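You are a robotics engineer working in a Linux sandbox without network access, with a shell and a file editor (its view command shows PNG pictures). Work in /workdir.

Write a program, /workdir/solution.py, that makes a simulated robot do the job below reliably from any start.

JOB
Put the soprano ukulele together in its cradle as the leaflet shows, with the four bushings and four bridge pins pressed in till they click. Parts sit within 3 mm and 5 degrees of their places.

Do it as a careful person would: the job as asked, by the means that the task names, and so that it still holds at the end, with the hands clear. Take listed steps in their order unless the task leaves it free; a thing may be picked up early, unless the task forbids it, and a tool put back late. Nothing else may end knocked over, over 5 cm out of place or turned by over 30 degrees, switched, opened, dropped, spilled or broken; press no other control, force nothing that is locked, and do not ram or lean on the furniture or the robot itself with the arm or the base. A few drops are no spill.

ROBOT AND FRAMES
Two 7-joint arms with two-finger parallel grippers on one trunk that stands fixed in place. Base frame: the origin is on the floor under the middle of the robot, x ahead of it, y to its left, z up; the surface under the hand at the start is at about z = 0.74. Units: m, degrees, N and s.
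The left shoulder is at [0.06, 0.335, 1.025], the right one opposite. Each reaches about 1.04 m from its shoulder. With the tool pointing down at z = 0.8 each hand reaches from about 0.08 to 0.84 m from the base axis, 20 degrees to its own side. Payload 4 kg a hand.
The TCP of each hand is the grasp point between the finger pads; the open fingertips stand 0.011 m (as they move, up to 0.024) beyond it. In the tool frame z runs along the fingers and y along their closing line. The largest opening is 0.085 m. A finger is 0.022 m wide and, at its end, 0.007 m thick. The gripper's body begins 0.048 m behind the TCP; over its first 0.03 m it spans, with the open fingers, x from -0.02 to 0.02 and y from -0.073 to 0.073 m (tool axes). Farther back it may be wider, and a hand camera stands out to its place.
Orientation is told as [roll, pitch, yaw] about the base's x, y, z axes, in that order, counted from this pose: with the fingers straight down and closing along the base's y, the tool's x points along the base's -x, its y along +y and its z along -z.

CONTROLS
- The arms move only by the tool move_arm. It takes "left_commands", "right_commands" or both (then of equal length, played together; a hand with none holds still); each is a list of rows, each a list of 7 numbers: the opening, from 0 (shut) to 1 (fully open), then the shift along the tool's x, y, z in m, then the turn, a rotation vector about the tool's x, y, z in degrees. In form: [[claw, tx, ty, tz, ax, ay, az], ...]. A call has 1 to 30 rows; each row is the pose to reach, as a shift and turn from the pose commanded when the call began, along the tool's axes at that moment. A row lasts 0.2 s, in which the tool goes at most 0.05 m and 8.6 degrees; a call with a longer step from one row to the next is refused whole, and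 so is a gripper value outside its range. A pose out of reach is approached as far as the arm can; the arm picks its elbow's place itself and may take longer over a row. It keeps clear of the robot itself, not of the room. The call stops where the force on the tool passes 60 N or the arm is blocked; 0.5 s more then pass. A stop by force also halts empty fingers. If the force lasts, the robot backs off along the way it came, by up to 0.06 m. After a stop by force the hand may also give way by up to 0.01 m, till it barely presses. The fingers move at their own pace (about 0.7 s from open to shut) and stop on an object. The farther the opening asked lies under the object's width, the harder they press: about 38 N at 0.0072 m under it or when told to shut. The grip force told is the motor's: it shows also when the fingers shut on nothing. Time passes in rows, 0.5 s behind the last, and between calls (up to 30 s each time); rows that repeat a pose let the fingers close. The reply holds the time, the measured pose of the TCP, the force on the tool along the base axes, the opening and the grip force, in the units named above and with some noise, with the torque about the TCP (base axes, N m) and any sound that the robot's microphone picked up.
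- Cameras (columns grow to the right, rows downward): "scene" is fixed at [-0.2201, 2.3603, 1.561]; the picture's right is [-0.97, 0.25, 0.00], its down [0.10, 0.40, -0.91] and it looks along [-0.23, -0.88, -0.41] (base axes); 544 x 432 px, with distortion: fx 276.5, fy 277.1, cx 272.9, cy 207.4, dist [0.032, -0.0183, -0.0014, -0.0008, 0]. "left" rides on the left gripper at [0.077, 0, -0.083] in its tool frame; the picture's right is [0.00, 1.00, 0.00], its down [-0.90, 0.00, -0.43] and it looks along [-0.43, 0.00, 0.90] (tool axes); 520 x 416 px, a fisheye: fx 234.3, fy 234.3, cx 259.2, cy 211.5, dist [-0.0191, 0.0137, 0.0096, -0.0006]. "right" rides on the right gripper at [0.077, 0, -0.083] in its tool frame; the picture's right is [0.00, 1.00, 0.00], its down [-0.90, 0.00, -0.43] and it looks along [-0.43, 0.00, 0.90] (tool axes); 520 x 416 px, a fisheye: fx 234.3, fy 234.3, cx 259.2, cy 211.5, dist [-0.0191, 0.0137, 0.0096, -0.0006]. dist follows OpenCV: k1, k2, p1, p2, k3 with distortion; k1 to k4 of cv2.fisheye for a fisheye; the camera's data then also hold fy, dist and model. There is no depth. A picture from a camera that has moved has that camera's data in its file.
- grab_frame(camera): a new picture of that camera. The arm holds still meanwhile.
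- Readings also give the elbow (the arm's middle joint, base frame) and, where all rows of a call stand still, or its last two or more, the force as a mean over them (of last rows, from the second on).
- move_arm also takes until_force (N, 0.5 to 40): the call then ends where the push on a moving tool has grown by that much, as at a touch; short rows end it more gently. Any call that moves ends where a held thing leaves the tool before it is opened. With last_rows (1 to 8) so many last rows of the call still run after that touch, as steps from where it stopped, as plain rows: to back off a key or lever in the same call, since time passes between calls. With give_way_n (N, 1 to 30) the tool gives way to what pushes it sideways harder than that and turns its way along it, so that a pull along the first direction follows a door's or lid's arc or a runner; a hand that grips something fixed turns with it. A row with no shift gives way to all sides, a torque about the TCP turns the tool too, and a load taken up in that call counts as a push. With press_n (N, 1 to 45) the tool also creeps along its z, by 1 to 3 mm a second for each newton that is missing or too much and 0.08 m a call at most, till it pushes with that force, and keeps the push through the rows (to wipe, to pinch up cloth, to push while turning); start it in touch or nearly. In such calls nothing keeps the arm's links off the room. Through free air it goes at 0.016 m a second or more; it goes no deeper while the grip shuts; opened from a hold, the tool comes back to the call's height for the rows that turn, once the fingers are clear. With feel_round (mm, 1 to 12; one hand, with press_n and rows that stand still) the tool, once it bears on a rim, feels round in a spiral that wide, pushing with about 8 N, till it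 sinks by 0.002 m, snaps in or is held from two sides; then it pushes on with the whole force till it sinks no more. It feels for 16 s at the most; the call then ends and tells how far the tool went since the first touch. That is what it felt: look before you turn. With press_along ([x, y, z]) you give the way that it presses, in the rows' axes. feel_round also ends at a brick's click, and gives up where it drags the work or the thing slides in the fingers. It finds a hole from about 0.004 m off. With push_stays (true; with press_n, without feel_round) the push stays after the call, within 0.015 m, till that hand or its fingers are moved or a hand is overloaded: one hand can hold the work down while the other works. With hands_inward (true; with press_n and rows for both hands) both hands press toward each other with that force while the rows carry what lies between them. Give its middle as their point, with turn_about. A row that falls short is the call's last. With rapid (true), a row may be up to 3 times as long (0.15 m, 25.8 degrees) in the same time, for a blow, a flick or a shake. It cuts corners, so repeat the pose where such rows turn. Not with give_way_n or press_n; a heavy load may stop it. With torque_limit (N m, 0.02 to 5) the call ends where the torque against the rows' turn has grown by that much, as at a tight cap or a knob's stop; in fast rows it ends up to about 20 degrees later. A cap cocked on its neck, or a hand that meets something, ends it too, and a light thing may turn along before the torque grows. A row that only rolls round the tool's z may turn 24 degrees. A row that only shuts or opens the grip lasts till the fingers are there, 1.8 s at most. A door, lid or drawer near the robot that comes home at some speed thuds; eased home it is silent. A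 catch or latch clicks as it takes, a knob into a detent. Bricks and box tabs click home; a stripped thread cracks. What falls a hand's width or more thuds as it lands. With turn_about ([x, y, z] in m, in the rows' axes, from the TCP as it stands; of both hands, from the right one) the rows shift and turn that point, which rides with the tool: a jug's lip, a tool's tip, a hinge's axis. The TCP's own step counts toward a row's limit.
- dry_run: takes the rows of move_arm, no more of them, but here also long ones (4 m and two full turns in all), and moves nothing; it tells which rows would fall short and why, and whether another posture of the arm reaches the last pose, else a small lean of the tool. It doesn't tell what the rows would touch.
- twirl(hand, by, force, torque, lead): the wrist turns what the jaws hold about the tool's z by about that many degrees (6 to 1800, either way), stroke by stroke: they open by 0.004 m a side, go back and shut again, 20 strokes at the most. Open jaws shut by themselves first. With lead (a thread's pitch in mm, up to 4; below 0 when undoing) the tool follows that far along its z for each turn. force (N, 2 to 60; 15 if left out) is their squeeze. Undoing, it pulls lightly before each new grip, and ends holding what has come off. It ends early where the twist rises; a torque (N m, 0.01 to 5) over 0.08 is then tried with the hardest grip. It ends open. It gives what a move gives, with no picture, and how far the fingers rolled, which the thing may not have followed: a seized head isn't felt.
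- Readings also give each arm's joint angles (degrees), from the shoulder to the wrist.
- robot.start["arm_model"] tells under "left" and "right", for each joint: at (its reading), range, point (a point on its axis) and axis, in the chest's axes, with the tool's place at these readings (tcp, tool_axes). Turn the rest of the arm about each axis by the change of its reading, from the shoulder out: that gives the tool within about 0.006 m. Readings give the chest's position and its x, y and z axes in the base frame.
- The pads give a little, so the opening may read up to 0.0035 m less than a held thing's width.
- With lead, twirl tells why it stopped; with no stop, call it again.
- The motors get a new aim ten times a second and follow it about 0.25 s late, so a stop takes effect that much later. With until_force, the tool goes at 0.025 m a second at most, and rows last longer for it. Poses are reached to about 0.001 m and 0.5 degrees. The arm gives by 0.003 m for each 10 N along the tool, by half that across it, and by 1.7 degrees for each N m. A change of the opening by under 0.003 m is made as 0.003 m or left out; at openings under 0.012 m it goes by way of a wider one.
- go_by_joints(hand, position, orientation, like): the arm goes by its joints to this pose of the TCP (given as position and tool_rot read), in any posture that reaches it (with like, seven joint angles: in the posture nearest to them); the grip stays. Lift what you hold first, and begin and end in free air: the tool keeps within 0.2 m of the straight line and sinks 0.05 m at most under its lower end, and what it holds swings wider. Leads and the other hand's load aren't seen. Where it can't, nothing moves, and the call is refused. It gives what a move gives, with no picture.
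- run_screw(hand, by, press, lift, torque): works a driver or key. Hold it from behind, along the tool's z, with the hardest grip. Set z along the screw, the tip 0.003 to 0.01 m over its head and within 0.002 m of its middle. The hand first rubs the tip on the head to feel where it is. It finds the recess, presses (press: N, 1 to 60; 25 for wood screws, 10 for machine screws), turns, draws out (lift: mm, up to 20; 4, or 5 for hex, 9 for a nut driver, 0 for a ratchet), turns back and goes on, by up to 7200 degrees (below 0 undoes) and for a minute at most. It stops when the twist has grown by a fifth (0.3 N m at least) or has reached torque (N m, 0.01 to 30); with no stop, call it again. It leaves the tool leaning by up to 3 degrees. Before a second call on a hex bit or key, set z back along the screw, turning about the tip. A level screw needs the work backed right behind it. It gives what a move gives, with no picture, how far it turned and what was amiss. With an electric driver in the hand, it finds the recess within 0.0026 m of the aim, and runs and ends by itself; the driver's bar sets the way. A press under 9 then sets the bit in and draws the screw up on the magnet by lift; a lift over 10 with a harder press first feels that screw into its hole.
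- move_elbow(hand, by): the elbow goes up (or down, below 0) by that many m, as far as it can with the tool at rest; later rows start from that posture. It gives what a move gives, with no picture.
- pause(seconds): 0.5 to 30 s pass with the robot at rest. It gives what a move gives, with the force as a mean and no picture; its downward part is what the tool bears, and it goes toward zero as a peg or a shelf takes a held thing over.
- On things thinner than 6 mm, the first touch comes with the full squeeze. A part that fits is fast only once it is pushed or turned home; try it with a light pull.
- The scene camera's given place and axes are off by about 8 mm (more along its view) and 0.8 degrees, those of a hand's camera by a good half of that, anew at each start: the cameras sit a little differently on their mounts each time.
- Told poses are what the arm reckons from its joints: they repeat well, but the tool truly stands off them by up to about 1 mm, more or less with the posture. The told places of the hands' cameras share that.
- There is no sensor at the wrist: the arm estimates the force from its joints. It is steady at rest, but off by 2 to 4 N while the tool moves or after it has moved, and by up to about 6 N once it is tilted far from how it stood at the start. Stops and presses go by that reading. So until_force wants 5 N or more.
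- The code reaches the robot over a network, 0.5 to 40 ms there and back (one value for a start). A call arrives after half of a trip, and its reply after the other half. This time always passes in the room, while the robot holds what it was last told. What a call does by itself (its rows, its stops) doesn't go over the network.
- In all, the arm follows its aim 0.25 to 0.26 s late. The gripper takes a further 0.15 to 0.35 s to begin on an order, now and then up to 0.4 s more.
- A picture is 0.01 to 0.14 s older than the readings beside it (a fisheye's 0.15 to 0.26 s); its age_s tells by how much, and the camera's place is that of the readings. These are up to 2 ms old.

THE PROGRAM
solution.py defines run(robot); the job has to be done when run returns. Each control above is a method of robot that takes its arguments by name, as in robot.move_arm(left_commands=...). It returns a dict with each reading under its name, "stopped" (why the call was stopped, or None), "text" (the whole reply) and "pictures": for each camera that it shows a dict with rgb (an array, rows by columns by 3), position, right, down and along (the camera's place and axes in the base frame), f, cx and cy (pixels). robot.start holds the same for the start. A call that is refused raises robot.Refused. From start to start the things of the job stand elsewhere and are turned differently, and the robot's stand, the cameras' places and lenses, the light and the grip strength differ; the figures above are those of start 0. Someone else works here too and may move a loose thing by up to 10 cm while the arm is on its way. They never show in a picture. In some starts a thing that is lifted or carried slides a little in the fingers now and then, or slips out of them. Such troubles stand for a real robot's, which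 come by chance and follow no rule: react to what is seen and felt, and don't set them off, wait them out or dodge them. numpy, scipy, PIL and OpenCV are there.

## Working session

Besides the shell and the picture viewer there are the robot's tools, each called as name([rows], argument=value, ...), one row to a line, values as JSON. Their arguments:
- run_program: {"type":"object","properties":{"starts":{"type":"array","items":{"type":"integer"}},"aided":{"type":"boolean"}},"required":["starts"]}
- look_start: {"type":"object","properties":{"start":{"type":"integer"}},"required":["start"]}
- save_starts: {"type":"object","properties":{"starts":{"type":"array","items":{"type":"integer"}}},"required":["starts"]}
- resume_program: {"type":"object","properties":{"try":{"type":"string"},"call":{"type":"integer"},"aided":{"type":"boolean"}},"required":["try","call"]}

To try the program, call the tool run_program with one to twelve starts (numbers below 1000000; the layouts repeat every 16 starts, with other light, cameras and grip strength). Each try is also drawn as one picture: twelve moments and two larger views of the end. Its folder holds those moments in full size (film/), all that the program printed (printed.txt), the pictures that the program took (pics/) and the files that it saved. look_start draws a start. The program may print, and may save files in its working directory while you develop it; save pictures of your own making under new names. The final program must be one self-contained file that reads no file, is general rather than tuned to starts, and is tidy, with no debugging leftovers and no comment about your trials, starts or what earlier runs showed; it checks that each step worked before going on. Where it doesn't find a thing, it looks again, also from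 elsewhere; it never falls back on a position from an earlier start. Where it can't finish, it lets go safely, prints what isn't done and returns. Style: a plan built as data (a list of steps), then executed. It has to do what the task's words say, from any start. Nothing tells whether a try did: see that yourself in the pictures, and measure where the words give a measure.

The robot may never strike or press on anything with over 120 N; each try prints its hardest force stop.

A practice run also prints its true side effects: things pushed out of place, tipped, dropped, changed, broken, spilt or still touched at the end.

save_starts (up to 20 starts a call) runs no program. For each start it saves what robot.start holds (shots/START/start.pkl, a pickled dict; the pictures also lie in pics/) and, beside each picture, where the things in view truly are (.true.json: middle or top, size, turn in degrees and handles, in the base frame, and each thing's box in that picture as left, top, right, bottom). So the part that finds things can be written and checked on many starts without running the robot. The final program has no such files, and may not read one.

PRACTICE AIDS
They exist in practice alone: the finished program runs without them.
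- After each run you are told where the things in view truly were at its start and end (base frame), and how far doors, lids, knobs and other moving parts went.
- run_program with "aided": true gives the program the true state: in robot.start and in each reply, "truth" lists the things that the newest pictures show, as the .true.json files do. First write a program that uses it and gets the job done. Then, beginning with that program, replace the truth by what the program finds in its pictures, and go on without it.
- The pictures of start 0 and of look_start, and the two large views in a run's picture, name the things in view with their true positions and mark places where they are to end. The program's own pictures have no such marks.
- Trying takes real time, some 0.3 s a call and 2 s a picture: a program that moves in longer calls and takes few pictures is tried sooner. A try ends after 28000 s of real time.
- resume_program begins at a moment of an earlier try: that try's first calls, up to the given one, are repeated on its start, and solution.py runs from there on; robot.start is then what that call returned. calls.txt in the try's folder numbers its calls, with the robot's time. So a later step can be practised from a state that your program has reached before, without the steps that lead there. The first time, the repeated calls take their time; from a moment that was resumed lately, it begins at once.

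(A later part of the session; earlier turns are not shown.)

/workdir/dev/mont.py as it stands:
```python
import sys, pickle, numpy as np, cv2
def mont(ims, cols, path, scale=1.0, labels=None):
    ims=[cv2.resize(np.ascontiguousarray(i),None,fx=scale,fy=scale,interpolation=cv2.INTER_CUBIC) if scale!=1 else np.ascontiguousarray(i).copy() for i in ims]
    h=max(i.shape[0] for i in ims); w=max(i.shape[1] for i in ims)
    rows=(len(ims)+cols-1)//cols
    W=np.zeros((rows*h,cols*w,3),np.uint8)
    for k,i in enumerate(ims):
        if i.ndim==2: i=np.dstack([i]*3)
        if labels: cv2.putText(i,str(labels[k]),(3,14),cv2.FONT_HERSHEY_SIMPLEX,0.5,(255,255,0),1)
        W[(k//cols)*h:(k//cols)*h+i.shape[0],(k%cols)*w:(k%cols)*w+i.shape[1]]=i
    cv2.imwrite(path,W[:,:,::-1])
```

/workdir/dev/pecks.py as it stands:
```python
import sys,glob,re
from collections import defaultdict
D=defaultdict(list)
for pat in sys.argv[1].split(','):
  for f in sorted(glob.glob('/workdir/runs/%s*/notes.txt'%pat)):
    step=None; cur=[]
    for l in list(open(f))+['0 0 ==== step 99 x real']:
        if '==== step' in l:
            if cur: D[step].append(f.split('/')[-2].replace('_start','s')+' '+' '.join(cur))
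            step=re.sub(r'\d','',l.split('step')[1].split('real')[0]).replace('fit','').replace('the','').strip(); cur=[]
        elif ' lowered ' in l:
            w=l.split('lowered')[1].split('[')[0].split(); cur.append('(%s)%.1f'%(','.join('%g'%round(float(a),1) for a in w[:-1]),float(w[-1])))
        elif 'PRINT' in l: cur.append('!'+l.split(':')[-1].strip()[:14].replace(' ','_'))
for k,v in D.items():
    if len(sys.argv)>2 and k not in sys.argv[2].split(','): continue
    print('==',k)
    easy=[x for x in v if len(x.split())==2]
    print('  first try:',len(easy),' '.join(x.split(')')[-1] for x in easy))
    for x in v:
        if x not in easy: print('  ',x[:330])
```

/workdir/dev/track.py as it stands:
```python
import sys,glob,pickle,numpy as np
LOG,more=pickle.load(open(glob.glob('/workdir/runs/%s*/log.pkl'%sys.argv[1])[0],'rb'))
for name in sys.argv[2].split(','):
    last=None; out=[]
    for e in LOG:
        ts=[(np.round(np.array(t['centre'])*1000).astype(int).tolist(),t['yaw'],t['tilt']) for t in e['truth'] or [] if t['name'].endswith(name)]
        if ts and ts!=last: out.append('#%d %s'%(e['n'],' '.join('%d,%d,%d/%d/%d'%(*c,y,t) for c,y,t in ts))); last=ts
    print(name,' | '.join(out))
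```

```bash
cd /workdir && cat src/20_vision* && sed -n 1,90p dev/devtools.py && ls runs | tail -12
```

```text
# ---------------------------------------------------------------- pictures and edge fitting

# Mixes of red, green and blue in which one material stands out from its surroundings.
GREY = (0.33, 0.34, 0.33)
RED = (1.0, 0.0, 0.0)
GREEN = (0.0, 1.0, 0.0)
BONE = (0.0, 0.0, 1.0)
WOOD = (0.85, -1.0, 0.0)
ROSEWOOD = (1.7, -2.2, 0.0)
BRASS = (-0.15, 1.0, -1.0)

# Kinds of edge: the mix rises or falls outward, or is a thin bright or dark line.
RISE, FALL, BRIGHT_LINE, DARK_LINE = 1, -1, 2, -2

Edges = namedtuple("Edges", "points along outward mix kind")


@dataclass(eq=False)
class Solid:
    """A convex solid, and the kind of edge that it makes against its background, if it makes any."""
    corners: np.ndarray
    mix: tuple = None
    kind: int = FALL


def fingertip(gap):
    """How far the fingertips stand beyond the TCP at an opening."""
    return np.sqrt(57.5 ** 2 - (gap / 2 - 5.5) ** 2) - 33.15


def hand_blocks(gap):
    """Boxes, in the tool's frame, round the parts of the hand that its camera sees: (low, high)."""
    tip, half = fingertip(gap), gap / 2
    blocks = [((-22, -78, -200), (22, 78, -54))]
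    for near, inner, outer, back in ((10, half + 0.3, half + 9, 0), (9, half + 8, half + 15, 5),
                                     (14, half, 78, 44), (20, min(half, 28), 78, 56)):
        blocks += [((-12, inner, -200), (near, outer, tip - back)), ((-12, -outer, -200), (near, -inner, tip - back))]
    return np.array(blocks)


class View:
    """A picture from a hand's fisheye camera, with the place it was taken from."""

    def __init__(self, picture, hand):
        self.hand, self.gap = hand, hand.gap
        self.rgb = np.asarray(picture["rgb"], np.float32)
        axes = np.array([picture["right"], picture["down"], picture["along"]], float).T
        self.told = pose(np.array(picture["position"]) * 1000, Rotation.from_matrix(axes).as_matrix())
        self.focal = np.array([picture["f"], picture.get("fy", picture["f"])])
        self.centre = np.array([picture["cx"], picture["cy"]])
        self.bend = np.r_[np.array(picture["dist"])[3::-1], 1]
        self.mixes = {}
        self.hidden = np.zeros(self.rgb.shape[:2], np.uint8)

    @property
    def tool(self):
        return self.told @ inv(self.hand.told_mount)

    @property
    def camera(self):
        return self.tool @ self.hand.mount

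    def lens(self, points):
        """Pixels of points given in the camera's frame."""
        radius = norm(points[..., :2]) + 1e-9
        angle = np.arctan2(radius, points[..., 2])
        bent = angle * np.polyval(self.bend, angle ** 2)
        return points[..., :2] * (bent / radius)[..., None] * self.focal + self.centre

    def pixels(self, points):
        return self.lens(apply(inv(self.camera), points))

    def rays(self, px):
        """The directions, in the room, in which some pixels look."""
        flat = (np.asarray(px, float) - self.centre) / self.focal
        angle = bent = norm(flat)[..., None]
        for _ in range(6):
            angle = bent / np.polyval(self.bend, angle ** 2)
        return np.concatenate([unit(flat) * np.sin(angle), np.cos(angle)], -1) @ self.camera[:3, :3].T

    def sees(self, points, rim=6):
        """Which points, in the camera's frame, lie in the picture and not behind the hand."""
        px = self.lens(points)
        height, width = self.rgb.shape[:2]
        seen = (points[..., 2] > 0) & (norm(px - self.centre) < width / 2 - rim)
        seen &= (px[..., 1] > rim) & (px[..., 1] < height - rim)
        slopes = 1 / np.float32(np.moveaxis(points @ self.hand.mount[:3, :3].T + 1e-9, -1, 0))
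        for block in np.float32(hand_blocks(self.gap) - self.hand.mount[:3, 3]):
            spans = [(low * slope, high * slope) for low, high, slope in zip(*block, slopes)]
            enter = reduce(np.maximum, (np.minimum(*span) for span in spans))
            leave = reduce(np.minimum, (np.maximum(*span) for span in spans))
            seen &= (enter > leave) | (enter > 1)
        cells = np.clip(np.rint(px), 0, (width - 1, height - 1)).astype(int)
        return seen & (self.hidden[cells[..., 1], cells[..., 0]] == 0)

    def behind(self, solids):
        """The same picture, less what some convex solids hide; each is given by its corners."""
        view = copy.copy(self)
        view.hidden = self.hidden.copy()
        for corners in solids:
            ring = silhouette(corners, perspective(corners, self.camera[:3, 3]))
            border = np.linspace(ring, np.roll(ring, -1, 0), 8, axis=1).reshape(-1, 3)
            outline = [np.int32(self.pixels(border) * 16)]
            cv2.fillPoly(view.hidden, outline, 1, shift=4)
            cv2.polylines(view.hidden, outline, True, 1, 2, shift=4)
        return view

    def riding(self):
        """The same picture, with the tool's frame for the room."""
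        view = copy.copy(self)
        view.told = self.hand.told_mount
        return view

    def sample(self, mix, px):
        if mix not in self.mixes:
            mixed = (self.rgb * self.hand.balance) @ np.array(mix)
            self.mixes[mix] = cv2.GaussianBlur(mixed, (0, 0), 0.6)
        return ndimage.map_coordinates(self.mixes[mix], [px[..., 1], px[..., 0]], order=1, mode="nearest")

    def colours(self, points):
        """The colours at a grid of points of the room, and which of them are in sight."""
        local = apply(inv(self.camera), points)
        px = self.lens(local).astype(np.float32)
        colours = cv2.remap(self.rgb, px[..., 0], px[..., 1], cv2.INTER_LINEAR)
        return colours * self.hand.balance, self.sees(local)


@dataclass
class Shape:
    """What a thing looks like: convex solids give its outline, marks lie on its upper side."""
    solids: list = field(default_factory=list)
    marks: list = field(default_factory=list)
    spacing: float = 2.0

    @cached_property
    def corners(self):
        return np.vstack([solid.corners for solid in self.solids] or [mark.points for mark in self.marks])

    @cached_property
    def middle(self):
        return (self.corners.min(0) + self.corners.max(0)) / 2

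    @cached_property
    def bulk(self):
        """A grid of points that fills the boxes round its solids."""
        grids = [np.meshgrid(*(np.linspace(low, high, int((high - low) / 6) + 2)
                               for low, high in zip(solid.corners.min(0), solid.corners.max(0))))
                 for solid in self.solids]
        return np.vstack([np.stack(grid, -1).reshape(-1, 3) for grid in grids])

    def solids_at(self, place):
        return [apply(place, solid.corners) for solid in self.solids]

    def edges(self, eye):
        """The edges that show from a point given in the shape's frame."""
        return (self.marks if eye[2] > 0 else []) + self.outline(eye)

    def outline(self, eye):
        if not any(solid.mix for solid in self.solids):
            return []
        flat = perspective(self.corners, eye)
        rings = [silhouette(solid.corners, flat) for solid in self.solids]
        outlines, found = [flat(ring) for ring in rings], []
        for solid, ring in zip(self.solids, rings):
            if solid.mix is None:
                continue
            sides = np.roll(ring, -1, 0) - ring
            ends = np.cumsum(norm(sides))
            spots = np.arange(self.spacing / 2, ends[-1], self.spacing)
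            side = np.searchsorted(ends, spots)
            along = unit(sides[side])
            points = ring[side] + sides[side] - along * (ends[side] - spots)[:, None]
            outward = unit(np.cross(along, points - eye))
            outward *= np.sign(((points - solid.corners.mean(0)) * outward).sum(1))[:, None]
            free = angle_sine(along, points - eye) > 0.35
            beside = flat(points + 0.6 * outward)
            for other, outline in zip(rings, outlines):
                if other is not ring and (outline.max(0) > beside.min(0)).all() and (outline.min(0) < beside.max(0)).all():
                    free &= ~inside_convex(outline, beside)
            found.append(Edges(points[free], along[free], outward[free], solid.mix, solid.kind))
        return merged(found)


def perspective(corners, eye):
    """A function that flattens points as an eye sees them when it looks toward some corners."""
    ahead = unit(unit(corners - eye).mean(0))
    across = np.linalg.svd(ahead[None])[2][1:]
    return lambda points: (points - eye) @ across.T / np.maximum((points - eye) @ ahead, 1)[:, None]


def silhouette(corners, flat):
    return corners[cv2.convexHull(np.float32(flat(corners) * 1000), returnPoints=False)[:, 0]]


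def merged(marks):
    """The same edges, those of one mix and kind joined."""
    kinds = dict.fromkeys((m.mix, m.kind) for m in marks)
    return [Edges(*(np.vstack([m[k] for m in marks if (m.mix, m.kind) == key]) for k in range(3)), *key)
            for key in kinds]


def angle_sine(a, b):
    return norm(np.cross(unit(a), unit(b)))


def hull(points):
    """The outline of some points, seen from above."""
    return cv2.convexHull(np.float32(points[:, :2]).copy())[:, 0].astype(float)


def inside_convex(ring, points):
    sides, to = np.roll(ring, -1, 0) - ring, points[..., None, :] - ring
    turns = sides[:, 0] * to[..., 1] - sides[:, 1] * to[..., 0]
    return (turns > 0).all(-1) | (turns < 0).all(-1)


def match_edges(view, shape, place, reach):
    """Pairs the visible edge points of a shape with the picture's edges within reach (pixels).

    place is the shape's pose in the camera's frame. Returns the points, the pixels found for
    them, the directions searched and weights, which are zero where there is no edge.
    """
    found = [(np.zeros((0, 3)), np.zeros((0, 2)), np.zeros((0, 2)), np.zeros(0))]
    steps = np.arange(-reach - 2, reach + 2.01, 0.5)
    for edges in shape.edges(inv(place)[:3, 3]):
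        seen = view.sees(apply(place, edges.points + 0.8 * edges.outward))
        if not seen.any():
            continue
        points = edges.points[seen]
        px, further, outside = (view.lens(apply(place, points + 0.1 * d))
                                for d in (0, edges.along[seen], edges.outward[seen]))
        tangent = unit(further - px)
        normal = tangent[:, ::-1] * (-1, 1)
        normal *= np.sign((normal * (outside - px)).sum(1))[:, None]
        line = px[:, None] + steps[:, None] * normal[:, None]
        profile = np.mean([view.sample(edges.mix, line + k * tangent[:, None]) for k in (-1, 0, 1)], 0)
        if abs(edges.kind) == 1:
            answer = (profile[:, 5:-1] - profile[:, 1:-5]) * edges.kind / 2
        else:
            answer = (2 * profile[:, 3:-3] - profile[:, 6:] - profile[:, :-6]) * edges.kind / 4
        before, middle, after = answer[:, :-2], answer[:, 1:-1], answer[:, 2:]
        merit = np.where((middle >= before) & (middle > after), middle, 0)
        merit = merit * np.exp(-0.5 * (steps[4:-4] / (0.8 * reach)) ** 2)
        best = np.arange(len(points)), merit.argmax(1)
        a, b, c = before[best], middle[best], after[best]
        offset = steps[4:-4][best[1]] + 0.25 * np.clip((a - c) / np.minimum(a - 2 * b + c, -1e-6), -2, 2)
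        weight = np.where(merit[best] > 1.2, np.minimum(b / 6, 1), 0)
        found.append((points, px + offset[:, None] * normal, normal, weight))
    return [np.concatenate(column) for column in zip(*found)]


def refine(sights, spread, reaches):
    """Finds the parameters, near zero, that lay shapes onto the edges in their pictures.

    sights are (view, shape, place), place giving the shape's pose in the camera's frame for some
    parameters; spread says how far each parameter is expected from zero. Returns the parameters
    and, for each sight, how many edge points were in view and how many of them fit.
    """
    spread = np.maximum(np.array(spread, float), 1e-4)
    x, loose = np.zeros(len(spread)), np.flatnonzero(spread > 1e-3)

    def misfits(x):
        return [((view.lens(apply(place(x), points)) - px) * normal).sum(1)
                for (view, _, place), (points, px, normal, _) in zip(sights, matches)]

    for reach in reaches:
        matches = [match_edges(view, shape, place(x), reach) for view, shape, place in sights]
        strength = np.concatenate([m[3] for m in matches])
        misfit = np.concatenate(misfits(x))
        slopes = np.zeros((len(misfit), len(x)))
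        for k in loose:
            slopes[:, k] = (np.concatenate(misfits(x + 0.01 * np.eye(len(x))[k])) - misfit) / 0.01
        step = np.zeros(len(x))
        for width in (0.8, 0.5, 0.3, 0.25, 0.25):
            weight = 3 * strength / (1 + ((misfit + slopes @ step) / (width * reach)) ** 2) ** 2
            step = -np.linalg.solve(slopes.T @ (weight[:, None] * slopes) + np.diag(spread ** -2),
                                    slopes.T @ (weight * misfit) + x / spread ** 2)
        x = x + step
    return x, [(len(r), float((m[3] * (abs(r) < 0.8)).sum())) for r, m in zip(misfits(x), matches)]


Fit = namedtuple("Fit", "pose score scores")
NEAR, WIDE = (3, 2, 2), (8, 6, 4, 3, 2, 2)


def fit(views, shape, guess, spread, reaches=WIDE, axes=None):
    """The pose of a shape near a guess, and the share of its edges that the pictures confirm.

    spread holds the doubt in the guess: shifts along some axes, then turns about them. Unless
    given, these are the room's axes through the shape's middle.
    """
    if axes is None:
        axes = pose(apply(guess, shape.middle))
    local = inv(axes) @ guess
    sights = [(view, shape, lambda x, eye=inv(view.camera) @ axes: eye @ nudge(x) @ local) for view in views]
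    x, counts = refine(sights, spread, reaches)
    seen, fitting = np.array(counts).T
    return Fit(axes @ nudge(x) @ local, fitting.sum() / max(seen.sum(), 16), fitting / np.maximum(seen, 16))


def best_fit(views, shape, guess, starts, *settings):
    """The best of the fits that begin at some shifts from a guess."""
    fits = [fit(views, shape, guess @ start, *settings) for start in starts]
    best = max(fits, key=lambda found: found.score)
    return fits[0] if fits[0].score > best.score - 0.02 else fit(views, shape, best.pose, *settings)
import sys, glob, pickle, numpy as np, cv2
sys.path.insert(0,'/workdir/dev')
from mont import mont
np.set_printoptions(precision=2,suppress=True,linewidth=170)
def load(upto='99'):
    src=''.join(open(f).read() for f in sorted(glob.glob('/workdir/src/[0-9]*.py')) if f.split('/')[-1][:2]<=upto)
    import types; m=types.ModuleType('sol'); sys.modules['sol']=m; exec(compile(src,'sol','exec'),m.__dict__); return m
def overlay(m,view,items,sc=3,pad=12,box=None,gamma=0.7,size=None):
    pts=[]
    for shape,T in items:
        place=m.inv(view.camera)@T
        for e in shape.edges(m.inv(place)[:3,3]):
            if len(e.points)==0: continue
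            L=m.apply(place,e.points); pts.append(view.lens(L)[view.sees(L)])
    px=np.vstack(pts) if pts else np.zeros((0,2))
    if box is None and len(px)==0: box=(0,0,519,415)
    if box is None: lo=np.maximum(px.min(0)-pad,0).astype(int); hi=np.minimum(px.max(0)+pad,[519,415]).astype(int)
    else: lo,hi=np.array(box[:2]),np.array(box[2:])
    if size: sc=size/max(hi-lo)
    im=cv2.resize((255*(view.rgb[lo[1]:hi[1],lo[0]:hi[0]]/255.)**gamma).astype(np.uint8),None,fx=sc,fy=sc,interpolation=cv2.INTER_CUBIC)
    for q in ((px-lo+0.5)*sc-0.5): cv2.circle(im,(int(round(q[0]*16)),int(round(q[1]*16))),9,(0,255,255),-1,cv2.LINE_AA,4)
    return im
class FakeHand:
    def __init__(s,m,cal=None):
        s.told_mount=m.pose((76.8,0,-83),np.array([[0,1,0],[-0.90259,0,-0.43051],[-0.43051,0,0.90259]]).T)
        s.mount=s.told_mount@m.nudge(np.r_[cal[:3]*1000,np.degrees(cal[3:])]) if cal is not None else s.told_mount
        s.gap=85.; s.balance=np.ones(3)
def survey(m):
    S=pickle.load(open('/workdir/runs/004_start3/survey.pkl','rb')); p,c,dp=pickle.load(open('/workdir/dev/geo3.pkl','rb'))
    H={k:FakeHand(m,c[k]) for k in c}; D={}
    for s in S:
        H[s['side']].gap=s['gap']*1000; v=m.View(s['pic'],H[s['side']]); D[s['name']]=v
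        if s['name'] in dp: v.told=m.pose(dp[s['name']][:3])@v.told@m.nudge(np.r_[0,0,0,np.degrees(dp[s['name']][3:]/1000)])
    return D
def shapefit(m,views,make,par,free,reaches=(4,3,2,2,2),verbose=True,sig=3):
    """make(par)->(shape,T); shape parameters by re-matching: point motion from solids' corners is approximated by nearest outline"""
    par=dict(par)
    for reach in reaches:
        shape,T=make(par); rows=[]; rs=[]; ws=[]
        alts=[make({**par,k:par[k]+0.05}) for k in free]
        for v in views:
            place=m.inv(v.camera)@T
            P,q,n,w=m.match_edges(v,shape,place,reach)
            if len(P)==0: continue
            px=v.lens(m.apply(place,P)); r=((px-q)*n).sum(1); J=[]
            for sh,T2 in alts:
                pl=m.inv(v.camera)@T2; E=sh.edges(m.inv(pl)[:3,3])
                P2=v.lens(m.apply(pl,np.vstack([e.points for e in E])))
                k=np.linalg.norm(px[:,None]-P2[None],axis=2).argmin(1); d=((P2[k]-px)*n).sum(1)
                J.append(np.where(abs(d)<0.4,d,0)/0.05)
            rows.append(np.array(J).T); rs.append(r); ws.append(w)
        J=np.vstack(rows); r=np.concatenate(rs); w0=np.concatenate(ws); st=np.zeros(len(free))
        for wd in (0.8,0.5,0.3,0.25):
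            w=3*w0/(1+((r+J@st)/(wd*reach))**2)**2; H=J.T@(w[:,None]*J)+np.eye(len(free))/sig**2
            st=-np.linalg.solve(H,J.T@(w*r))
        for k,s in zip(free,st): par[k]+=s
    sg=np.sqrt(np.diag(np.linalg.inv(H)))
    if verbose: print(' '.join('%s=%.2f(%.2f)'%(k,par[k],s) for k,s in zip(free,sg)),'n',len(r),'score %.2f'%((w0*(abs(r)<0.8)).sum()/len(r)))
    return par
class FakeRobot:
    def __init__(s,k): s.start=pickle.load(open('/workdir/shots/%d/start.pkl'%k,'rb'))
def start_truth(k):
    import json; out={}
    for c in ('scene','left','right'):
        for t in json.load(open('/workdir/shots/%d/pics/000_%s.true.json'%(k,c)))['things']:
            if t['centre'] not in [u['centre'] for u in out.get(t['name'],[])]: out.setdefault(t['name'],[]).append(t)
    return out
def true_body(m,k):
    b=np.array(start_truth(k)['soprano ukulele body'][0]['centre'])*1000
    return m.shift(b[0],b[1]-44.4,b[2]+24.2)
def replay(m,run):
    LOG,more=pickle.load(open(glob.glob('/workdir/runs/%s*/log.pkl'%run)[0] if isinstance(run,str) and '/' not in run else run,'rb')); V=[]
    for e in LOG:
        h=FakeHand(m); h.gap=e['gap']; h.mount=e['mount']; h.told_mount=e['told_mount']; h.balance=e['balance']; h.side=e['side']
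        v=m.View(e['pic'],h); v.entry=e; V.append(v)
    return V,more
def surveyed(m,k):
    f=glob.glob('/workdir/runs/01[78]_start%d/log.pkl'%k)[0]; V,more=replay(m,f); things={}
    for v in V:
        for t in v.entry['truth'] or []:
            if t['centre'] not in [u['centre'] for u in things.get(t['name'],[])]: things.setdefault(t['name'],[]).append(t)
    return V,more,things
def ortho(m,views,frame,xr,yr,cell):
    P=m.Plot(frame,xr,yr,cell); best=np.full(P.points.shape[:2],9e9); out=np.zeros(P.points.shape)
    for v in views:
        c,s=v.colours(P.points); d=np.where(s,m.norm((P.points-v.camera[:3,3])[...,:2]),9e9); k=d<best; out[k]=c[k]; best[k]=d[k]
    return np.uint8(255*np.clip(out/255,0,1)**0.7)
032_start9
033_start6
034_start4
035_start4
036_start0
036_start12
036_start13
036_start14
036_start15
036_start5
036_start8
036_start9
```

```bash
cd /workdir && for r in 12 13 8 9 0 14 15 5; do echo "== $r"; python3 dev/track.py 036_start$r bridge,body | cut -c1-700; done
```

```text
== 12
bridge #0 720,400,765/-90/0 | #61 522,268,840/-90/0 | #62 582,267,824/-90/1 | #63 583,269,812/-90/0 | #81 585,269,812/-91/0 | #88 586,269,812/-91/0 | #95 585,269,812/-91/0
body #0 583,205,784/-90/0 | #41 583,206,784/-90/0 | #81 584,206,784/-91/0
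== 13
bridge #0 770,250,765/-90/0 | #63 572,117,840/-90/0 | #64 633,118,826/-90/0 | #65 633,119,812/-89/0 | #71 633,119,812/-90/0 | #77 633,118,812/-90/0 | #83 635,119,812/-91/0 | #90 636,119,812/-91/0 | #97 636,118,812/-91/0 | #99 636,119,812/-92/0
body #0 633,55,784/-90/0 | #20 633,56,784/-90/0 | #27 633,55,784/-90/0 | #61 633,56,784/-90/0 | #83 634,56,784/-91/0
== 8
bridge #0 770,350,765/-90/0 | #61 572,219,840/-90/1 | #62 632,219,825/-90/1 | #63 633,219,812/-90/0 | #69 632,220,812/-90/0 | #75 632,219,812/-90/0 | #81 634,219,812/-90/0 | #83 634,219,812/-91/0 | #88 635,219,812/-91/0 | #95 636,219,812/-91/0
body #0 633,155,784/-90/0 | #17 633,156,784/-90/0 | #75 633,157,784/-90/0 | #78 633,156,784/-90/0 | #81 634,156,784/-90/0 | #88 634,156,784/-91/0
== 9
bridge #0 720,300,765/-90/0 | #60 524,169,836/-90/0 | #61 583,169,821/-90/3 | #62 583,168,812/-90/0 | #68 583,168,812/-89/0 | #74 582,167,812/-90/0 | #76 583,167,812/-90/0 | #80 584,167,812/-90/0 | #86 586,167,812/-91/0
body #0 583,105,784/-90/0 | #32 583,106,784/-90/0 | #54 583,105,784/-90/0 | #80 584,104,784/-90/0 | #86 584,105,784/-91/0 | #92 585,104,784/-91/0
== 0
bridge #0 720,300,765/-90/0 | #60 523,169,840/-90/0 | #61 583,169,824/-90/0 | #62 584,168,812/-90/0 | #81 586,168,812/-91/0 | #95 586,168,812/-92/0
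body #0 583,105,784/-90/0 | #68 584,105,784/-90/0 | #74 583,105,784/-90/0 | #78 584,105,784/-90/0 | #81 584,105,784/-91/0
== 14
bridge #0 770,350,765/-90/0 | #60 573,219,836/-90/1 | #61 633,218,823/-90/1 | #62 632,219,812/-89/0 | #74 631,219,812/-89/0 | #76 632,219,812/-89/0 | #91 635,221,820/-93/1 | #93 637,221,820/-93/11 | #99 636,224,819/-95/26 | #101 636,224,819/-95/19 | #102 636,224,819/-95/26 | #104 633,220,816/-92/7 | #109 633,219,812/-90/0 | #116 633,220,812/-90/0 | #118 633,219,812/-90/0
body #0 633,155,784/-90/0 | #20 633,156,784/-90/0 | #62 632,156,784/-89/0 | #76 633,156,784/-89/0 | #91 633,156,784/-90/0
== 15
bridge #0 770,350,765/-90/0 | #60 576,217,841/-90/0 | #61 635,218,823/-91/1 | #62 633,219,824/-90/1 | #63 633,219,812/-90/0 | #69 633,219,812/-89/0 | #78 632,220,812/-90/0 | #80 633,220,812/-90/0 | #84 633,219,812/-90/0 | #90 633,220,812/-90/0 | #97 634,219,812/-90/0
body #0 633,155,784/-90/0 | #38 633,156,784/-90/0
== 5
bridge #0 770,400,765/-90/0 | #70 572,267,840/-90/0 | #71 632,267,824/-90/0 | #72 634,270,825/-89/0 | #73 633,270,812/-90/0 | #91 633,269,812/-90/0 | #93 633,270,812/-90/0 | #97 633,269,812/-90/0 | #104 634,269,812/-90/0
body #0 633,205,784/-90/0 | #48 633,206,784/-90/0 | #62 633,207,785/-90/0 | #64 633,207,784/-90/0 | #100 633,206,784/-90/0
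```

```bash
cd /workdir && ls runs/036_start13 | head -50; grep -n "step 16" -A75 runs/036_start13/notes.txt | cut -c1-200
```

```text
calls.txt
film
film.png
log.pkl
notes.txt
pics
printed.txt
solution.py
state_06.pkl
state_07.pkl
state_08.pkl
state_09.pkl
state_10.pkl
state_11.pkl
state_12.pkl
state_13.pkl
state_14.pkl
state_15.pkl
state_16.pkl
state_17.pkl
state_18.pkl
state_19.pkl
state_20.pkl
state_21.pkl
state_22.pkl
state_23.pkl
trace.txt
138: 405  521.7 ==== step 16 fit pin 1 real 352
139- 408  527.2 examine pin [ 0.01 -0.07 -0.02 -0.02  0.04  0.  ] [0.94] #73
140- 412  533.6 floor 1.17 [-0.9 -0.3  6.4]
141- 414  536.0 grip 6.80 -0.82
142- 421  548.9 hold pin [-0.24 -0.24 -0.01  0.02 -4.04  0.38] [0.52 0.59] #75
143- 424  551.6 hold pin [-0.21 -0.3  -0.01  0.02 -3.94  0.4 ] [0.49 0.59 0.47] #76
144- 424  551.6 base bridge [-0.88 -1.55 -0.46  0.01  0.01  0.14] [0.74 0.85 0.43] #76
145- 425  553.1 poised [-0.1  -0.05 -0.06  0.3  -0.07  0.01] 1018.20
146- 426  555.4 lowered 0 0 0 7.30 [-2.4  3.9  9.3] [ 7.29 -0.51 -0.6  -0.1   0.12  0.14]
147- 435  567.5 base bridge [ 0.72  0.85 -0.37 -0.01 -0.02 -0.26] [0.82 0.77] #78
148- 438  573.0 touch 6.00 0.00 [ 1.9 -0.2  2.1]
149- 439  579.1    > heard: snap
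150- 439  579.1 pushed 26 -1.00 0.00 [-2.8  0.8 26.2] 31.10 True
151- 441  581.1 ==== step 17 fit pin 2 real 395
152- 444  585.9 examine pin [-0.   -0.05 -0.02 -0.01 -0.01 -0.  ] [0.88] #79
153- 448  592.5 floor 0.83 [-0.1 -1.3  3.1]
154- 450  594.8 grip 6.80 0.20
155- 457  604.8 hold pin [ 0.42 -0.18  0.    0.02 -2.64  0.53] [0.47 0.52] #81
156- 460  607.5 hold pin [ 0.41 -0.12  0.   -0.   -2.68 -0.05] [0.48 0.51 0.5 ] #82
157- 460  607.5 base bridge [-0.31 -1.58 -0.4   0.03 -0.   -0.05] [0.72 0.79 0.65] #82
158- 461  609.1 poised [-0.15  0.17 -0.01  0.21  0.27 -0.33] 1033.80
159- 462  611.1 lowered 0 0 0 14.85 [-1.8  3.   7.6] [14.77 -0.19 -1.6   0.33  0.27  0.16]
160- 464  613.1 poised [-0.04 -0.3   0.12 -0.27 -0.24  0.1 ] 1036.90
161- 465  615.4 lowered 0.00 0.90 0 9.55 [-2.9  4.4 12.3] [ 9.52 -0.23 -0.8  -0.27 -0.03  0.16]
162- 466  616.3 again 7.75 [-2.3  4.1  9.3] [ 7.71 -0.25 -0.87 -0.27 -0.24  0.1 ]
163- 475  627.1 base bridge [ 2.65  1.78 -0.58  0.    0.01 -0.92] [0.73 0.71] #84
164- 478  632.6 touch 6.52 0.00 [0.6 0.1 2.7]
165- 479  637.6 pushed 26 5.52 0.00 [-0.8  0.1  3.8] 33.30 False
166- 481  644.5    > heard: snap
167- 481  644.5 pushed 33 -1.48 0.00 [-4.9  2.  29.6] 31.20 True
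168- 483  646.5 ==== step 18 fit pin 3 real 452
169- 486  655.0 examine pin [0.01 0.13 0.01 0.   0.02 0.  ] [0.89] #85
170- 490  666.9 floor -1.13 [-1.1 -0.6  5.6]
171- 492  669.1 grip 25.20 -1.03
172- 502  684.7 examine pin [0.   0.1  0.02 0.01 0.01 0.  ] [0.92] #86
173- 506  691.4 floor -0.52 [-2.2  0.4  9. ]
174- 508  693.8 grip 7.20 -0.90
175- 515  704.6 hold pin [ 0.11 -0.15 -0.    0.04 -3.49  0.82] [0.62 0.53] #88
176- 518  707.4 hold pin [ 0.12 -0.19 -0.    0.04 -3.35  0.81] [0.6  0.51 0.47] #89
177- 518  707.4 base bridge [-0.39 -1.76 -0.51  0.02  0.01 -0.05] [0.73 0.72 0.88] #89
178- 522  711.7 poised [ 0.12  0.35 -0.17  0.08  0.11  0.3 ] 1009.10
179- 523  713.3 lowered 0 0 0 15.84 [-2.7  4.1  8.9] [15.81  0.61 -0.72  0.07  0.22 -0.19]
180- 528  717.9 poised [ 0.05 -0.08  0.27 -0.33  0.2  -0.1 ] 1009.00
181- 529  720.2 lowered 0.00 0.90 0 7.23 [-1.7  4.2  9.5] [ 7.22 -0.21 -0.55  0.08 -0.18  0.22]
182- 538  731.1 base bridge [ 1.21  1.36 -0.24  0.01  0.03 -0.25] [0.75 0.74] #91
183- 541  736.6 touch 5.87 0.00 [ 0.5 -0.7  1.7]
184- 542  742.5    > heard: snap
185- 542  742.5 pushed 26 -0.23 0.00 [-1.5  0.1  3.9] 30.70 True
186- 544  744.5 ==== step 19 fit pin 4 real 525
187- 547  753.1 examine pin [-0.02  0.09  0.01 -0.   -0.03 -0.  ] [0.86] #92
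188- 551  759.7 floor -0.70 [-1.3 -0.6  4.2]
189- 553  762.1 grip 24.80 -1.03
190- 564  783.4 examine pin [-0.    0.01  0.    0.01 -0.02 -0.  ] [0.97] #93
191- 568  789.6 floor 0.17 [-3.3  0.4 10.7]
192- 570  792.2 grip 6.80 -0.62
193- 577  803.8 hold pin [ 0.74 -0.16  0.    0.02 -3.57  0.49] [0.55 0.44] #95
194- 580  806.6 hold pin [ 0.75 -0.19  0.    0.01 -3.44  0.29] [0.55 0.45 0.45] #96
195- 580  806.6 base bridge [-0.62 -1.47 -0.46  0.02 -0.01 -0.1 ] [0.74 0.71 0.68] #96
196- 584  810.9 poised [-0.38 -0.14  0.01  0.12  0.18 -0.05] 1019.00
197- 585  812.6 lowered 0 0 0 15.62 [-2.3  4.2 10.1] [15.59 -0.27 -1.07  0.02  0.58 -0.05]
198- 590  817.1 poised [ 0.01 -0.41 -0.2  -0.27 -0.24  0.26] 1022.10
199- 591  819.3 lowered 0.00 0.90 0 11.92 [-1.8  5.3  9.1] [11.87 -0.18 -1.25  0.02 -0.02 -0.09]
200- 592  820.8 again 10.22 [-3.1  7.4 13.5] [10.19 -0.47 -0.92 -0.08  0.17 -0.04]
201- 601  832.1 base bridge [ 0.65  1.63 -0.75  0.    0.02  0.09] [0.7  0.69] #98
202- 604  836.5 touch 12.08 0.00 [ 0.6 -0.7  4.1]
203- 605  842.6 pushed 26 6.08 0.00 [ 0.1 -0.9  5.1] 32.90 False
204- 607  849.6    > heard: snap
205- 607  849.6 pushed 33 -0.82 0.00 [-3.5 -0.4 30.8] 30.40 True
206- 609  851.6 ==== step 20 check the bushings, the nut and the fretboard real 596
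207- 619  866.7 base neck [ 0.26 -1.18 -0.05 -0.   -0.02  0.02] [0.69 0.91] #100
208- 619  866.7 inspect bushing [-0.61 -0.1   0.16  0.   -0.    0.  ] [0.5  0.81] #100
209- 619  866.7 misfit 0.62 0.16 0.00
210- 619  866.7 inspect bushing [-0.29 -0.08  2.21  0.   -0.    0.  ] [0.37 0.82] #100
211- 619  866.7 misfit 0.30 2.21 0.00
212- 619  866.7 inspect bushing [-0.78  0.44 -0.1   0.   -0.    0.  ] [0.42 0.69] #100
213- 619  866.7 misfit 0.90 -0.10 0.00
```

```bash
cd /workdir && grep -n "step 16" -A140 runs/036_start14/notes.txt | grep -v "poised\|examine\|floor" | cut -c1-170
```

```text
135: 398  506.1 ==== step 16 fit pin 1 real 342
138- 407  521.7 grip 6.70 -0.93
139- 414  531.5 hold pin [ 0.28 -0.18 -0.    0.06 -3.22  1.28] [0.46 0.57] #72
140- 420  536.9 hold pin [ 0.28 -0.16  0.    0.06 -2.77  1.36] [0.46 0.58 0.48] #73
141- 420  536.9 base bridge [-0.32  0.48 -1.11  0.   -0.   -0.01] [0.71 0.86 0.92] #73
143- 425  543.5 lowered 0 0 0 8.06 [-0.9 -2.1  4.4] [ 8.01  0.14 -0.89 -0.39 -0.27  0.09]
144- 434  554.1 base bridge [-0.23 -0.02  0.35 -0.01  0.    0.14] [0.82 0.72] #75
145- 437  559.6 touch 5.90 0.00 [0.3 2.3 4.3]
146- 438  565.5    > heard: snap
147- 438  565.5 pushed 26 -1.00 0.00 [-4.1  1.2 28.7] 22.50 True
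148- 440  567.6 ==== step 17 fit pin 2 real 388
151- 450  588.6 grip 6.70 -0.49
152- 458  604.9 hold pin [-3.97  0.41 -0.03 -0.11 -0.86 -2.5 ] [0.56 0.54] #78
153- 464  610.4 hold pin [-4.07  0.51 -0.05  0.   -0.72 -3.23] [0.45 0.4  0.33] #79
154- 464  610.4 base bridge [-0.06 -0.17 -1.11  0.01 -0.   -0.04] [0.77 0.79 0.33] #79
156- 469  616.3 lowered 0 0 0 18.10 [-0.6 -0.5  3.8] [17.93 -1.41 -2.09 -0.14  0.51  0.21]
158- 475  622.8 lowered 0.00 0.90 0 13.70 [-0.3 -1.7  2.9] [13.54 -0.89 -1.94 -0.17  0.32 -0.13]
159- 476  624.5 again 13.50 [-0.5 -1.3  2.6] [13.32 -0.7  -2.23 -0.25  0.43  0.08]
160- 485  635.4 base bridge [ 0.76 -0.03  0.06 -0.    0.01 -0.05] [0.83 0.68] #81
161- 488  640.9 touch -2.61 0.00 [-0.5  0.   2.1]
162- 488  640.9 PRINT The pin: it is not in its place.
163- 488  640.9 TROUBLE [   5.97  113.     38.14  127.73 -126.62    0.44]
165- 500  662.9 PRINT The pin: it is not where it was seen.
166- 500  662.9 TROUBLE [ 86.78 361.49  -7.01 -92.6  154.26  -0.15]
169- 519  702.8 grip 7.30 -1.26
170- 526  713.2 hold pin [ 2.15 -0.1   0.01  0.06 -4.56  1.41] [0.46 0.51] #89
171- 529  716.0 hold pin [ 2.15 -0.1   0.01  0.06 -4.34  1.48] [0.46 0.51 0.49] #90
172- 529  716.0 base bridge [-0.31  0.28 -0.86  0.02  0.    0.07] [0.75 0.81 0.84] #90
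174- 534  722.6 lowered 0 0 0 9.00 [1.6 1.  5.2] [ 8.93  0.37 -1.18 -0.04 -0.06  0.16]
175- 543  733.2 base bridge [ 4.02  1.03  7.87  0.03  0.04 -3.49] [0.76 0.76] #92
176- 546  738.6 touch 7.08 0.00 [ 0.3 -0.4  3.2]
177- 547  743.9    > heard: snap
178- 547  743.9 pushed 26 -0.82 0.00 [0.1 1.1 3.8] 25.00 True
179- 549  746.0 ==== step 18 fit pin 3 real 510
182- 558  761.3 grip 25.30 -0.63
185- 574  785.1 grip 7.30 -0.69
186- 581  795.0 hold pin [ 0.6   0.32  0.01 -0.03 -7.46 -0.77] [0.52 0.54] #96
187- 584  797.8 hold pin [ 0.62  0.3   0.01 -0.04 -7.47 -0.86] [0.52 0.53 0.45] #97
188- 584  797.8 base bridge [ 1.06 -1.73  4.1   0.   -0.01  0.13] [0.7  0.57 0.23] #97
189- 589  802.1 hold pin [ 0.61  0.29  0.01 -0.04 -7.6  -0.88] [0.52 0.53 0.42] #98
190- 589  802.1 base bridge [ 0.07 -0.44  3.65  0.   -0.02  0.04] [0.67 0.49 0.19] #98
192- 594  807.9 lowered 0 0 0 19.73 [0.  0.  2.2] [19.72 -0.82 -0.06 -0.25 -0.05 -0.18]
194- 600  814.2 lowered 0.00 0.90 0 17.53 [-0.5 -0.6  1.4] [17.52 -0.52 -0.09 -0.25  0.09  0.19]
196- 606  820.2 lowered -0.00 -0.90 0 18.33 [ 2.1 -0.1  2. ] [18.33 -0.05  0.2  -0.25  0.    0.01]
198- 612  826.4 lowered -0.78 0.45 0 17.43 [ 1.7 -1.1  2.7] [17.43 -0.31 -0.78 -0.25  0.24  0.1 ]
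200- 618  832.5 lowered 0.78 -0.45 0 17.73 [ 0.6 -0.9  4.2] [17.72 -0.92 -0.69 -0.15  0.15  0.27]
202- 624  838.5 lowered -0.78 -0.45 0 17.83 [ 0.8 -0.3  2. ] [17.82 -0.65 -0.16 -0.25  0.49  0.42]
204- 630  844.5 lowered 0.78 0.45 0 17.83 [-0.4 -0.8  1. ] [17.82 -0.42  0.19  0.05  0.03  0.32]
205- 635  848.5 hold pin [  0.85   0.27  -0.01  -0.06 -14.56  -1.33] [0.42 0.32] #100
206- 641  854.1 hold pin [  0.86   0.3   -0.    -0.06 -14.29  -1.45] [0.42 0.33 0.19] #101
207- 641  854.1 base bridge [-0.19  2.24  1.56 -0.   -0.02 -0.19] [0.47 0.21 0.07] #101
208- 646  858.4 hold pin [  1.22  -0.22  -0.02   0.03 -16.91   0.64] [0.51 0.35 0.51] #102
209- 646  858.4 base bridge [ 0.06  0.03  1.82  0.   -0.01  0.14] [0.45 0.2  0.06] #102
210- 649  860.7 hold pin [  1.06   0.21  -0.01  -0.07 -15.1   -1.51] [0.42 0.29 0.29] #103
211- 649  860.7 base bridge [ 0.05 -0.21  1.78 -0.   -0.01  0.11] [0.47 0.21 0.01] #103
213- 654  866.5 lowered 0 0 0 20.43 [-0.5 -1.6  1.6] [20.24 -1.68  2.52  0.1   0.11  0.06]
215- 660  872.6 lowered 1.30 0.00 0 20.43 [-0.7  0.1  1.7] [20.23 -1.17  2.65  0.01 -0.15 -0.2 ]
217- 666  878.7 lowered -1.30 0.00 0 20.33 [ 1.7 -0.5  2.8] [20.13  0.45  2.96  0.24 -0.29 -0.66]
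219- 672  885.0 lowered 0.65 1.13 0 18.03 [ 1.2 -1.4  1.9] [17.9  -0.72  2.1   0.09 -0.12  0.15]
221- 678  891.1 lowered -0.65 -1.13 0 18.73 [ 1.6 -0.8  0.3] [18.48 -0.8   2.99 -0.12  0.34  0.38]
223- 684  897.1 lowered -0.65 1.13 0 17.83 [ 1.7 -1.7  1.8] [17.75 -0.63  1.72 -0.03  0.33  0.44]
225- 690  903.1 lowered 0.65 -1.13 0 18.43 [ 1.3 -1.9  1.3] [18.17 -0.59  3.1  -0.21  0.18  0.18]
226- 691  903.8 PRINT The pin: it does not go in.
227- 691  903.8 TROUBLE [ -3.37 134.59  36.84  64.08 -63.5   76.07]
230- 708  935.4 grip 7.30 -0.79
231- 715  945.4 hold pin [-0.88 -0.06 -0.01 -0.07 -3.8  -1.6 ] [0.52 0.55] #106
232- 721  950.9 hold pin [-0.85 -0.17 -0.02 -0.14 -3.88 -1.76] [0.55 0.55 0.67] #107
233- 721  950.9 base bridge [-4.48 -1.17 -0.14  0.    0.04  0.62] [0.37 0.38 0.31] #107
234- 726  955.2 hold pin [-0.86 -0.18 -0.01 -0.04 -3.31 -0.88] [0.54 0.54 0.65] #108
235- 726  955.2 base bridge [-0.   -0.23 -0.46  0.01  0.03  0.44] [0.43 0.42 0.29] #108
237- 731  961.7 lowered 0 0 0 7.22 [ 0.9 -1.2  3.6] [ 7.22 -0.12 -0.21  0.13  0.28 -0.07]
238- 740  973.0 base bridge [ 0.45 -0.16 -0.2  -0.01 -0.01  1.61] [0.74 0.66] #110
239- 743  978.2 touch 6.96 0.00 [-0.5 -0.2  3.5]
240- 744  984.2    > heard: snap
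241- 744  984.2 pushed 26 0.36 0.00 [-2.6  0.7  4.6] 26.80 True
242- 746  986.3 ==== step 19 fit pin 4 real 685
245- 755  997.9 grip 7.30 -0.68
248- 771 1020.9 grip 7.30 -0.57
249- 778 1031.2 hold pin [-0.62 -0.33 -0.    0.04 -1.68  0.92] [0.61 0.53] #114
250- 784 1036.7 hold pin [-0.62 -0.36 -0.    0.03 -1.71  0.76] [0.61 0.53 0.53] #115
251- 784 1036.7 base bridge [-0.48  0.34 -0.77  0.02  0.01 -0.14] [0.75 0.71 0.79] #115
253- 789 1043.5 lowered 0 0 0 7.09 [ 0.  -1.8  3.5] [ 7.11 -0.1  -0.09  0.14  0.28 -0.13]
254- 798 1054.2 base bridge [ 1.25 -0.15 -0.02  0.    0.02  0.02] [0.7  0.67] #117
255- 801 1059.5 touch 6.87 0.00 [ 2.6 -0.9  2.7]
256- 802 1065.2    > heard: snap
257- 802 1065.2 pushed 26 0.07 0.00 [1.  2.  3.5] 23.20 True
258- 804 1067.2 ==== step 20 check the bushings, the nut and the fretboard real 745
259- 814 1081.7 base neck [ 0.95  0.23 -0.06  0.01 -0.01  0.2 ] [0.64 0.97] #119
260- 814 1081.7 inspect bushing [-0.09  0.03  1.3   0.    0.    0.  ] [0.52 0.86] #119
261- 814 1081.7 misfit 0.10 1.30 0.00
262- 814 1081.7 inspect bushing [-0.14  0.12  1.08  0.    0.    0.  ] [0.51 0.7 ] #119
263- 814 1081.7 misfit 0.18 1.08 0.00
264- 814 1081.7 inspect bushing [-0.03  0.18  1.46  0.    0.    0.  ] [0.48 0.71] #119
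265- 814 1081.7 misfit 0.18 1.46 0.00
266- 814 1081.7 inspect bushing [-0.25  0.1   1.78  0.    0.    0.  ] [0.61 0.62] #119
267- 814 1081.7 misfit 0.27 1.78 0.00
268- 814 1081.7 inspect nut [-0.24 -0.06  0.23 -0.44  0.28  0.03] [1. 1.] #119
269- 814 1081.7 misfit 0.29 0.23 0.52
270- 814 1081.7 inspect fretboard [-0.09 -0.13 -0.14 -0.03 -0.09 -0.15] [0.57 0.55] #119
271- 814 1081.7 misfit 0.23 -0.19 0.18
272- 814 1081.7 ==== step 21 check the bridge, the saddle, the pins and the neck real 752
273- 824 1098.6 base body [-0.14 -0.08 -0.02 -0.01 -0.02 -0.01] [0.92 0.97] #121
274- 824 1098.6 inspect bridge [ 0.55 -0.09  0.34  0.13 -1.36 -0.38] [0.67 0.7 ] #121
275- 824 1098.6 misfit 0.65 0.34 1.42
```

```bash
cd /workdir && python3 dev/pecks.py 036 nut,saddle,pin,bridge,bushing | cut -c1-400
```

```text
== nut
  first try: 3 1.8 1.0 1.0
   036s0 (0,0,0)8.0 (0,0.4,0)7.9 (0,0,1)7.9 (0,0.4,1)7.8 (0,-0.4,0)1.9
   036s12 (0,0,0)8.8 (0,0.4,0)1.3
   036s14 (0,0,0)8.4 (0,0.4,0)8.3 (0,0,1)8.4 (0,0.4,1)8.3 (0,-0.4,0)1.1
   036s8 (0,0,0)9.1 (0,0.4,0)4.2 (0,0,1)9.1 (0,0.4,1)9.1 (0,-0.4,0)1.7
   036s9 (0,0,0)7.8 (0,0.4,0)2.9
== bushing
  first try: 29 1.6 2.1 2.2 1.9 1.8 1.5 2.1 1.7 1.9 1.7 2.3 1.8 2.0 1.2 1.1 1.8 1.1 1.3 1.6 1.8 2.0 1.5 1.6 2.2 1.8 2.0 1.9 1.7 2.2
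   036s13 (-0.5,0,0)14.5 (-1.6,0,0)1.4
   036s14 (-0.5,0,0)13.4 (-1.6,0,0)1.1
   036s5 (-0.5,0,0)15.7 (-1.6,0,0)15.5 (0.6,-0,0)1.9
== bridge
  first try: 7 0.2 0.2 0.7 0.4 -0.0 -0.2 -0.4
   036s9 (0,0,0)3.4 (1.1,0,0)2.3
== saddle
  first try: 5 0.3 0.6 0.8 1.0 -0.3
   036s0 (-0.3,0,0)4.3 (-0.3,-0.5,0)4.8 (-0.3,0,0.7)4.7 (-1.2,0,0)4.8 (-0.3,-0.5,0.7)4.5 (-1.2,-0.5,0)4.3 (-0.3,0.5,0)4.5 (-1.2,0,0.7)4.5 (-1.2,-0.5,0.7)4.5 (-0.3,0.5,0.7)4.5 (-1.2,0.5,0)4.3 (-1.2,0.5,0.7)4.7 (-0.3,0,-0.7)4.7 (-0.3,-1,0)4.5 (0.6,0,0)4.7 (-0.3,-0.5,-0.7)4.7 (0.6,-0.5,0)4.3 (-0.3,-1,0.7)4.8 (-1.2,0,-0.7)4.0 (-1.2,-1,
   036s13 (-0.3,0,0)4.7 (-0.3,-0.5,0)0.4
   036s9 (-0.3,0,0)4.6 (-0.3,-0.5,0)4.8 (-0.3,0,0.7)4.8 (-1.2,0,0)4.9 (-0.3,-0.5,0.7)4.7 (-1.2,-0.5,0)4.7 (-0.3,0.5,0)4.8 (-1.2,0,0.7)4.8 (-1.2,-0.5,0.7)4.7 (-0.3,0.5,0.7)4.7 (-1.2,0.5,0)4.1 (-1.2,0.5,0.7)4.2 (-0.3,0,-0.7)4.7 (-0.3,-1,0)4.7 (0.6,0,0)4.6 (-0.3,-0.5,-0.7)4.6 (0.6,-0.5,0)4.8 (-0.3,-1,0.7)4.8 (-1.2,0,-0.7)4.4 (-1.2,-1,
== pin
  first try: 22 8.3 7.7 7.8 10.8 11.3 7.1 11.4 7.3 8.1 7.1 9.0 7.0 8.5 7.0 7.7 7.5 7.4 7.6 6.7 8.3 9.3 9.5
   036s12 (0,0,0)16.9 (0,0.9,0)7.8
   036s13 (0,0,0)14.8 (0,0.9,0)9.6
   036s13 (0,0,0)15.8 (0,0.9,0)7.2
   036s13 (0,0,0)15.6 (0,0.9,0)11.9
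   036s14 (0,0,0)18.1 (0,0.9,0)13.7 !it_is_not_in_i !it_is_not_wher (0,0,0)9.0
   036s14 (0,0,0)19.7 (0,0.9,0)17.5 (-0,-0.9,0)18.3 (-0.8,0.5,0)17.4 (0.8,-0.5,0)17.7 (-0.8,-0.5,0)17.8 (0.8,0.5,0)17.8 (0,0,0)20.4 (1.3,0,0)20.4 (-1.3,0,0)20.3 (0.7,1.1,0)18.0 (-0.7,-1.1,0)18.7 (-0.7,1.1,0)17.8 (0.7,-1.1,0)18.4 !it_does_not_go (0,0,0)7.2
   036s15 !something_is_i (0,0,0)7.3
   036s8 (0,0,0)17.1 (0,0.9,0)17.0 (-0,-0.9,0)16.9 (-0.8,0.5,0)11.4
   036s9 (0,0,0)15.7 (0,0.9,0)9.5
   036s9 (0,0,0)15.5 (0,0.9,0)6.9
```

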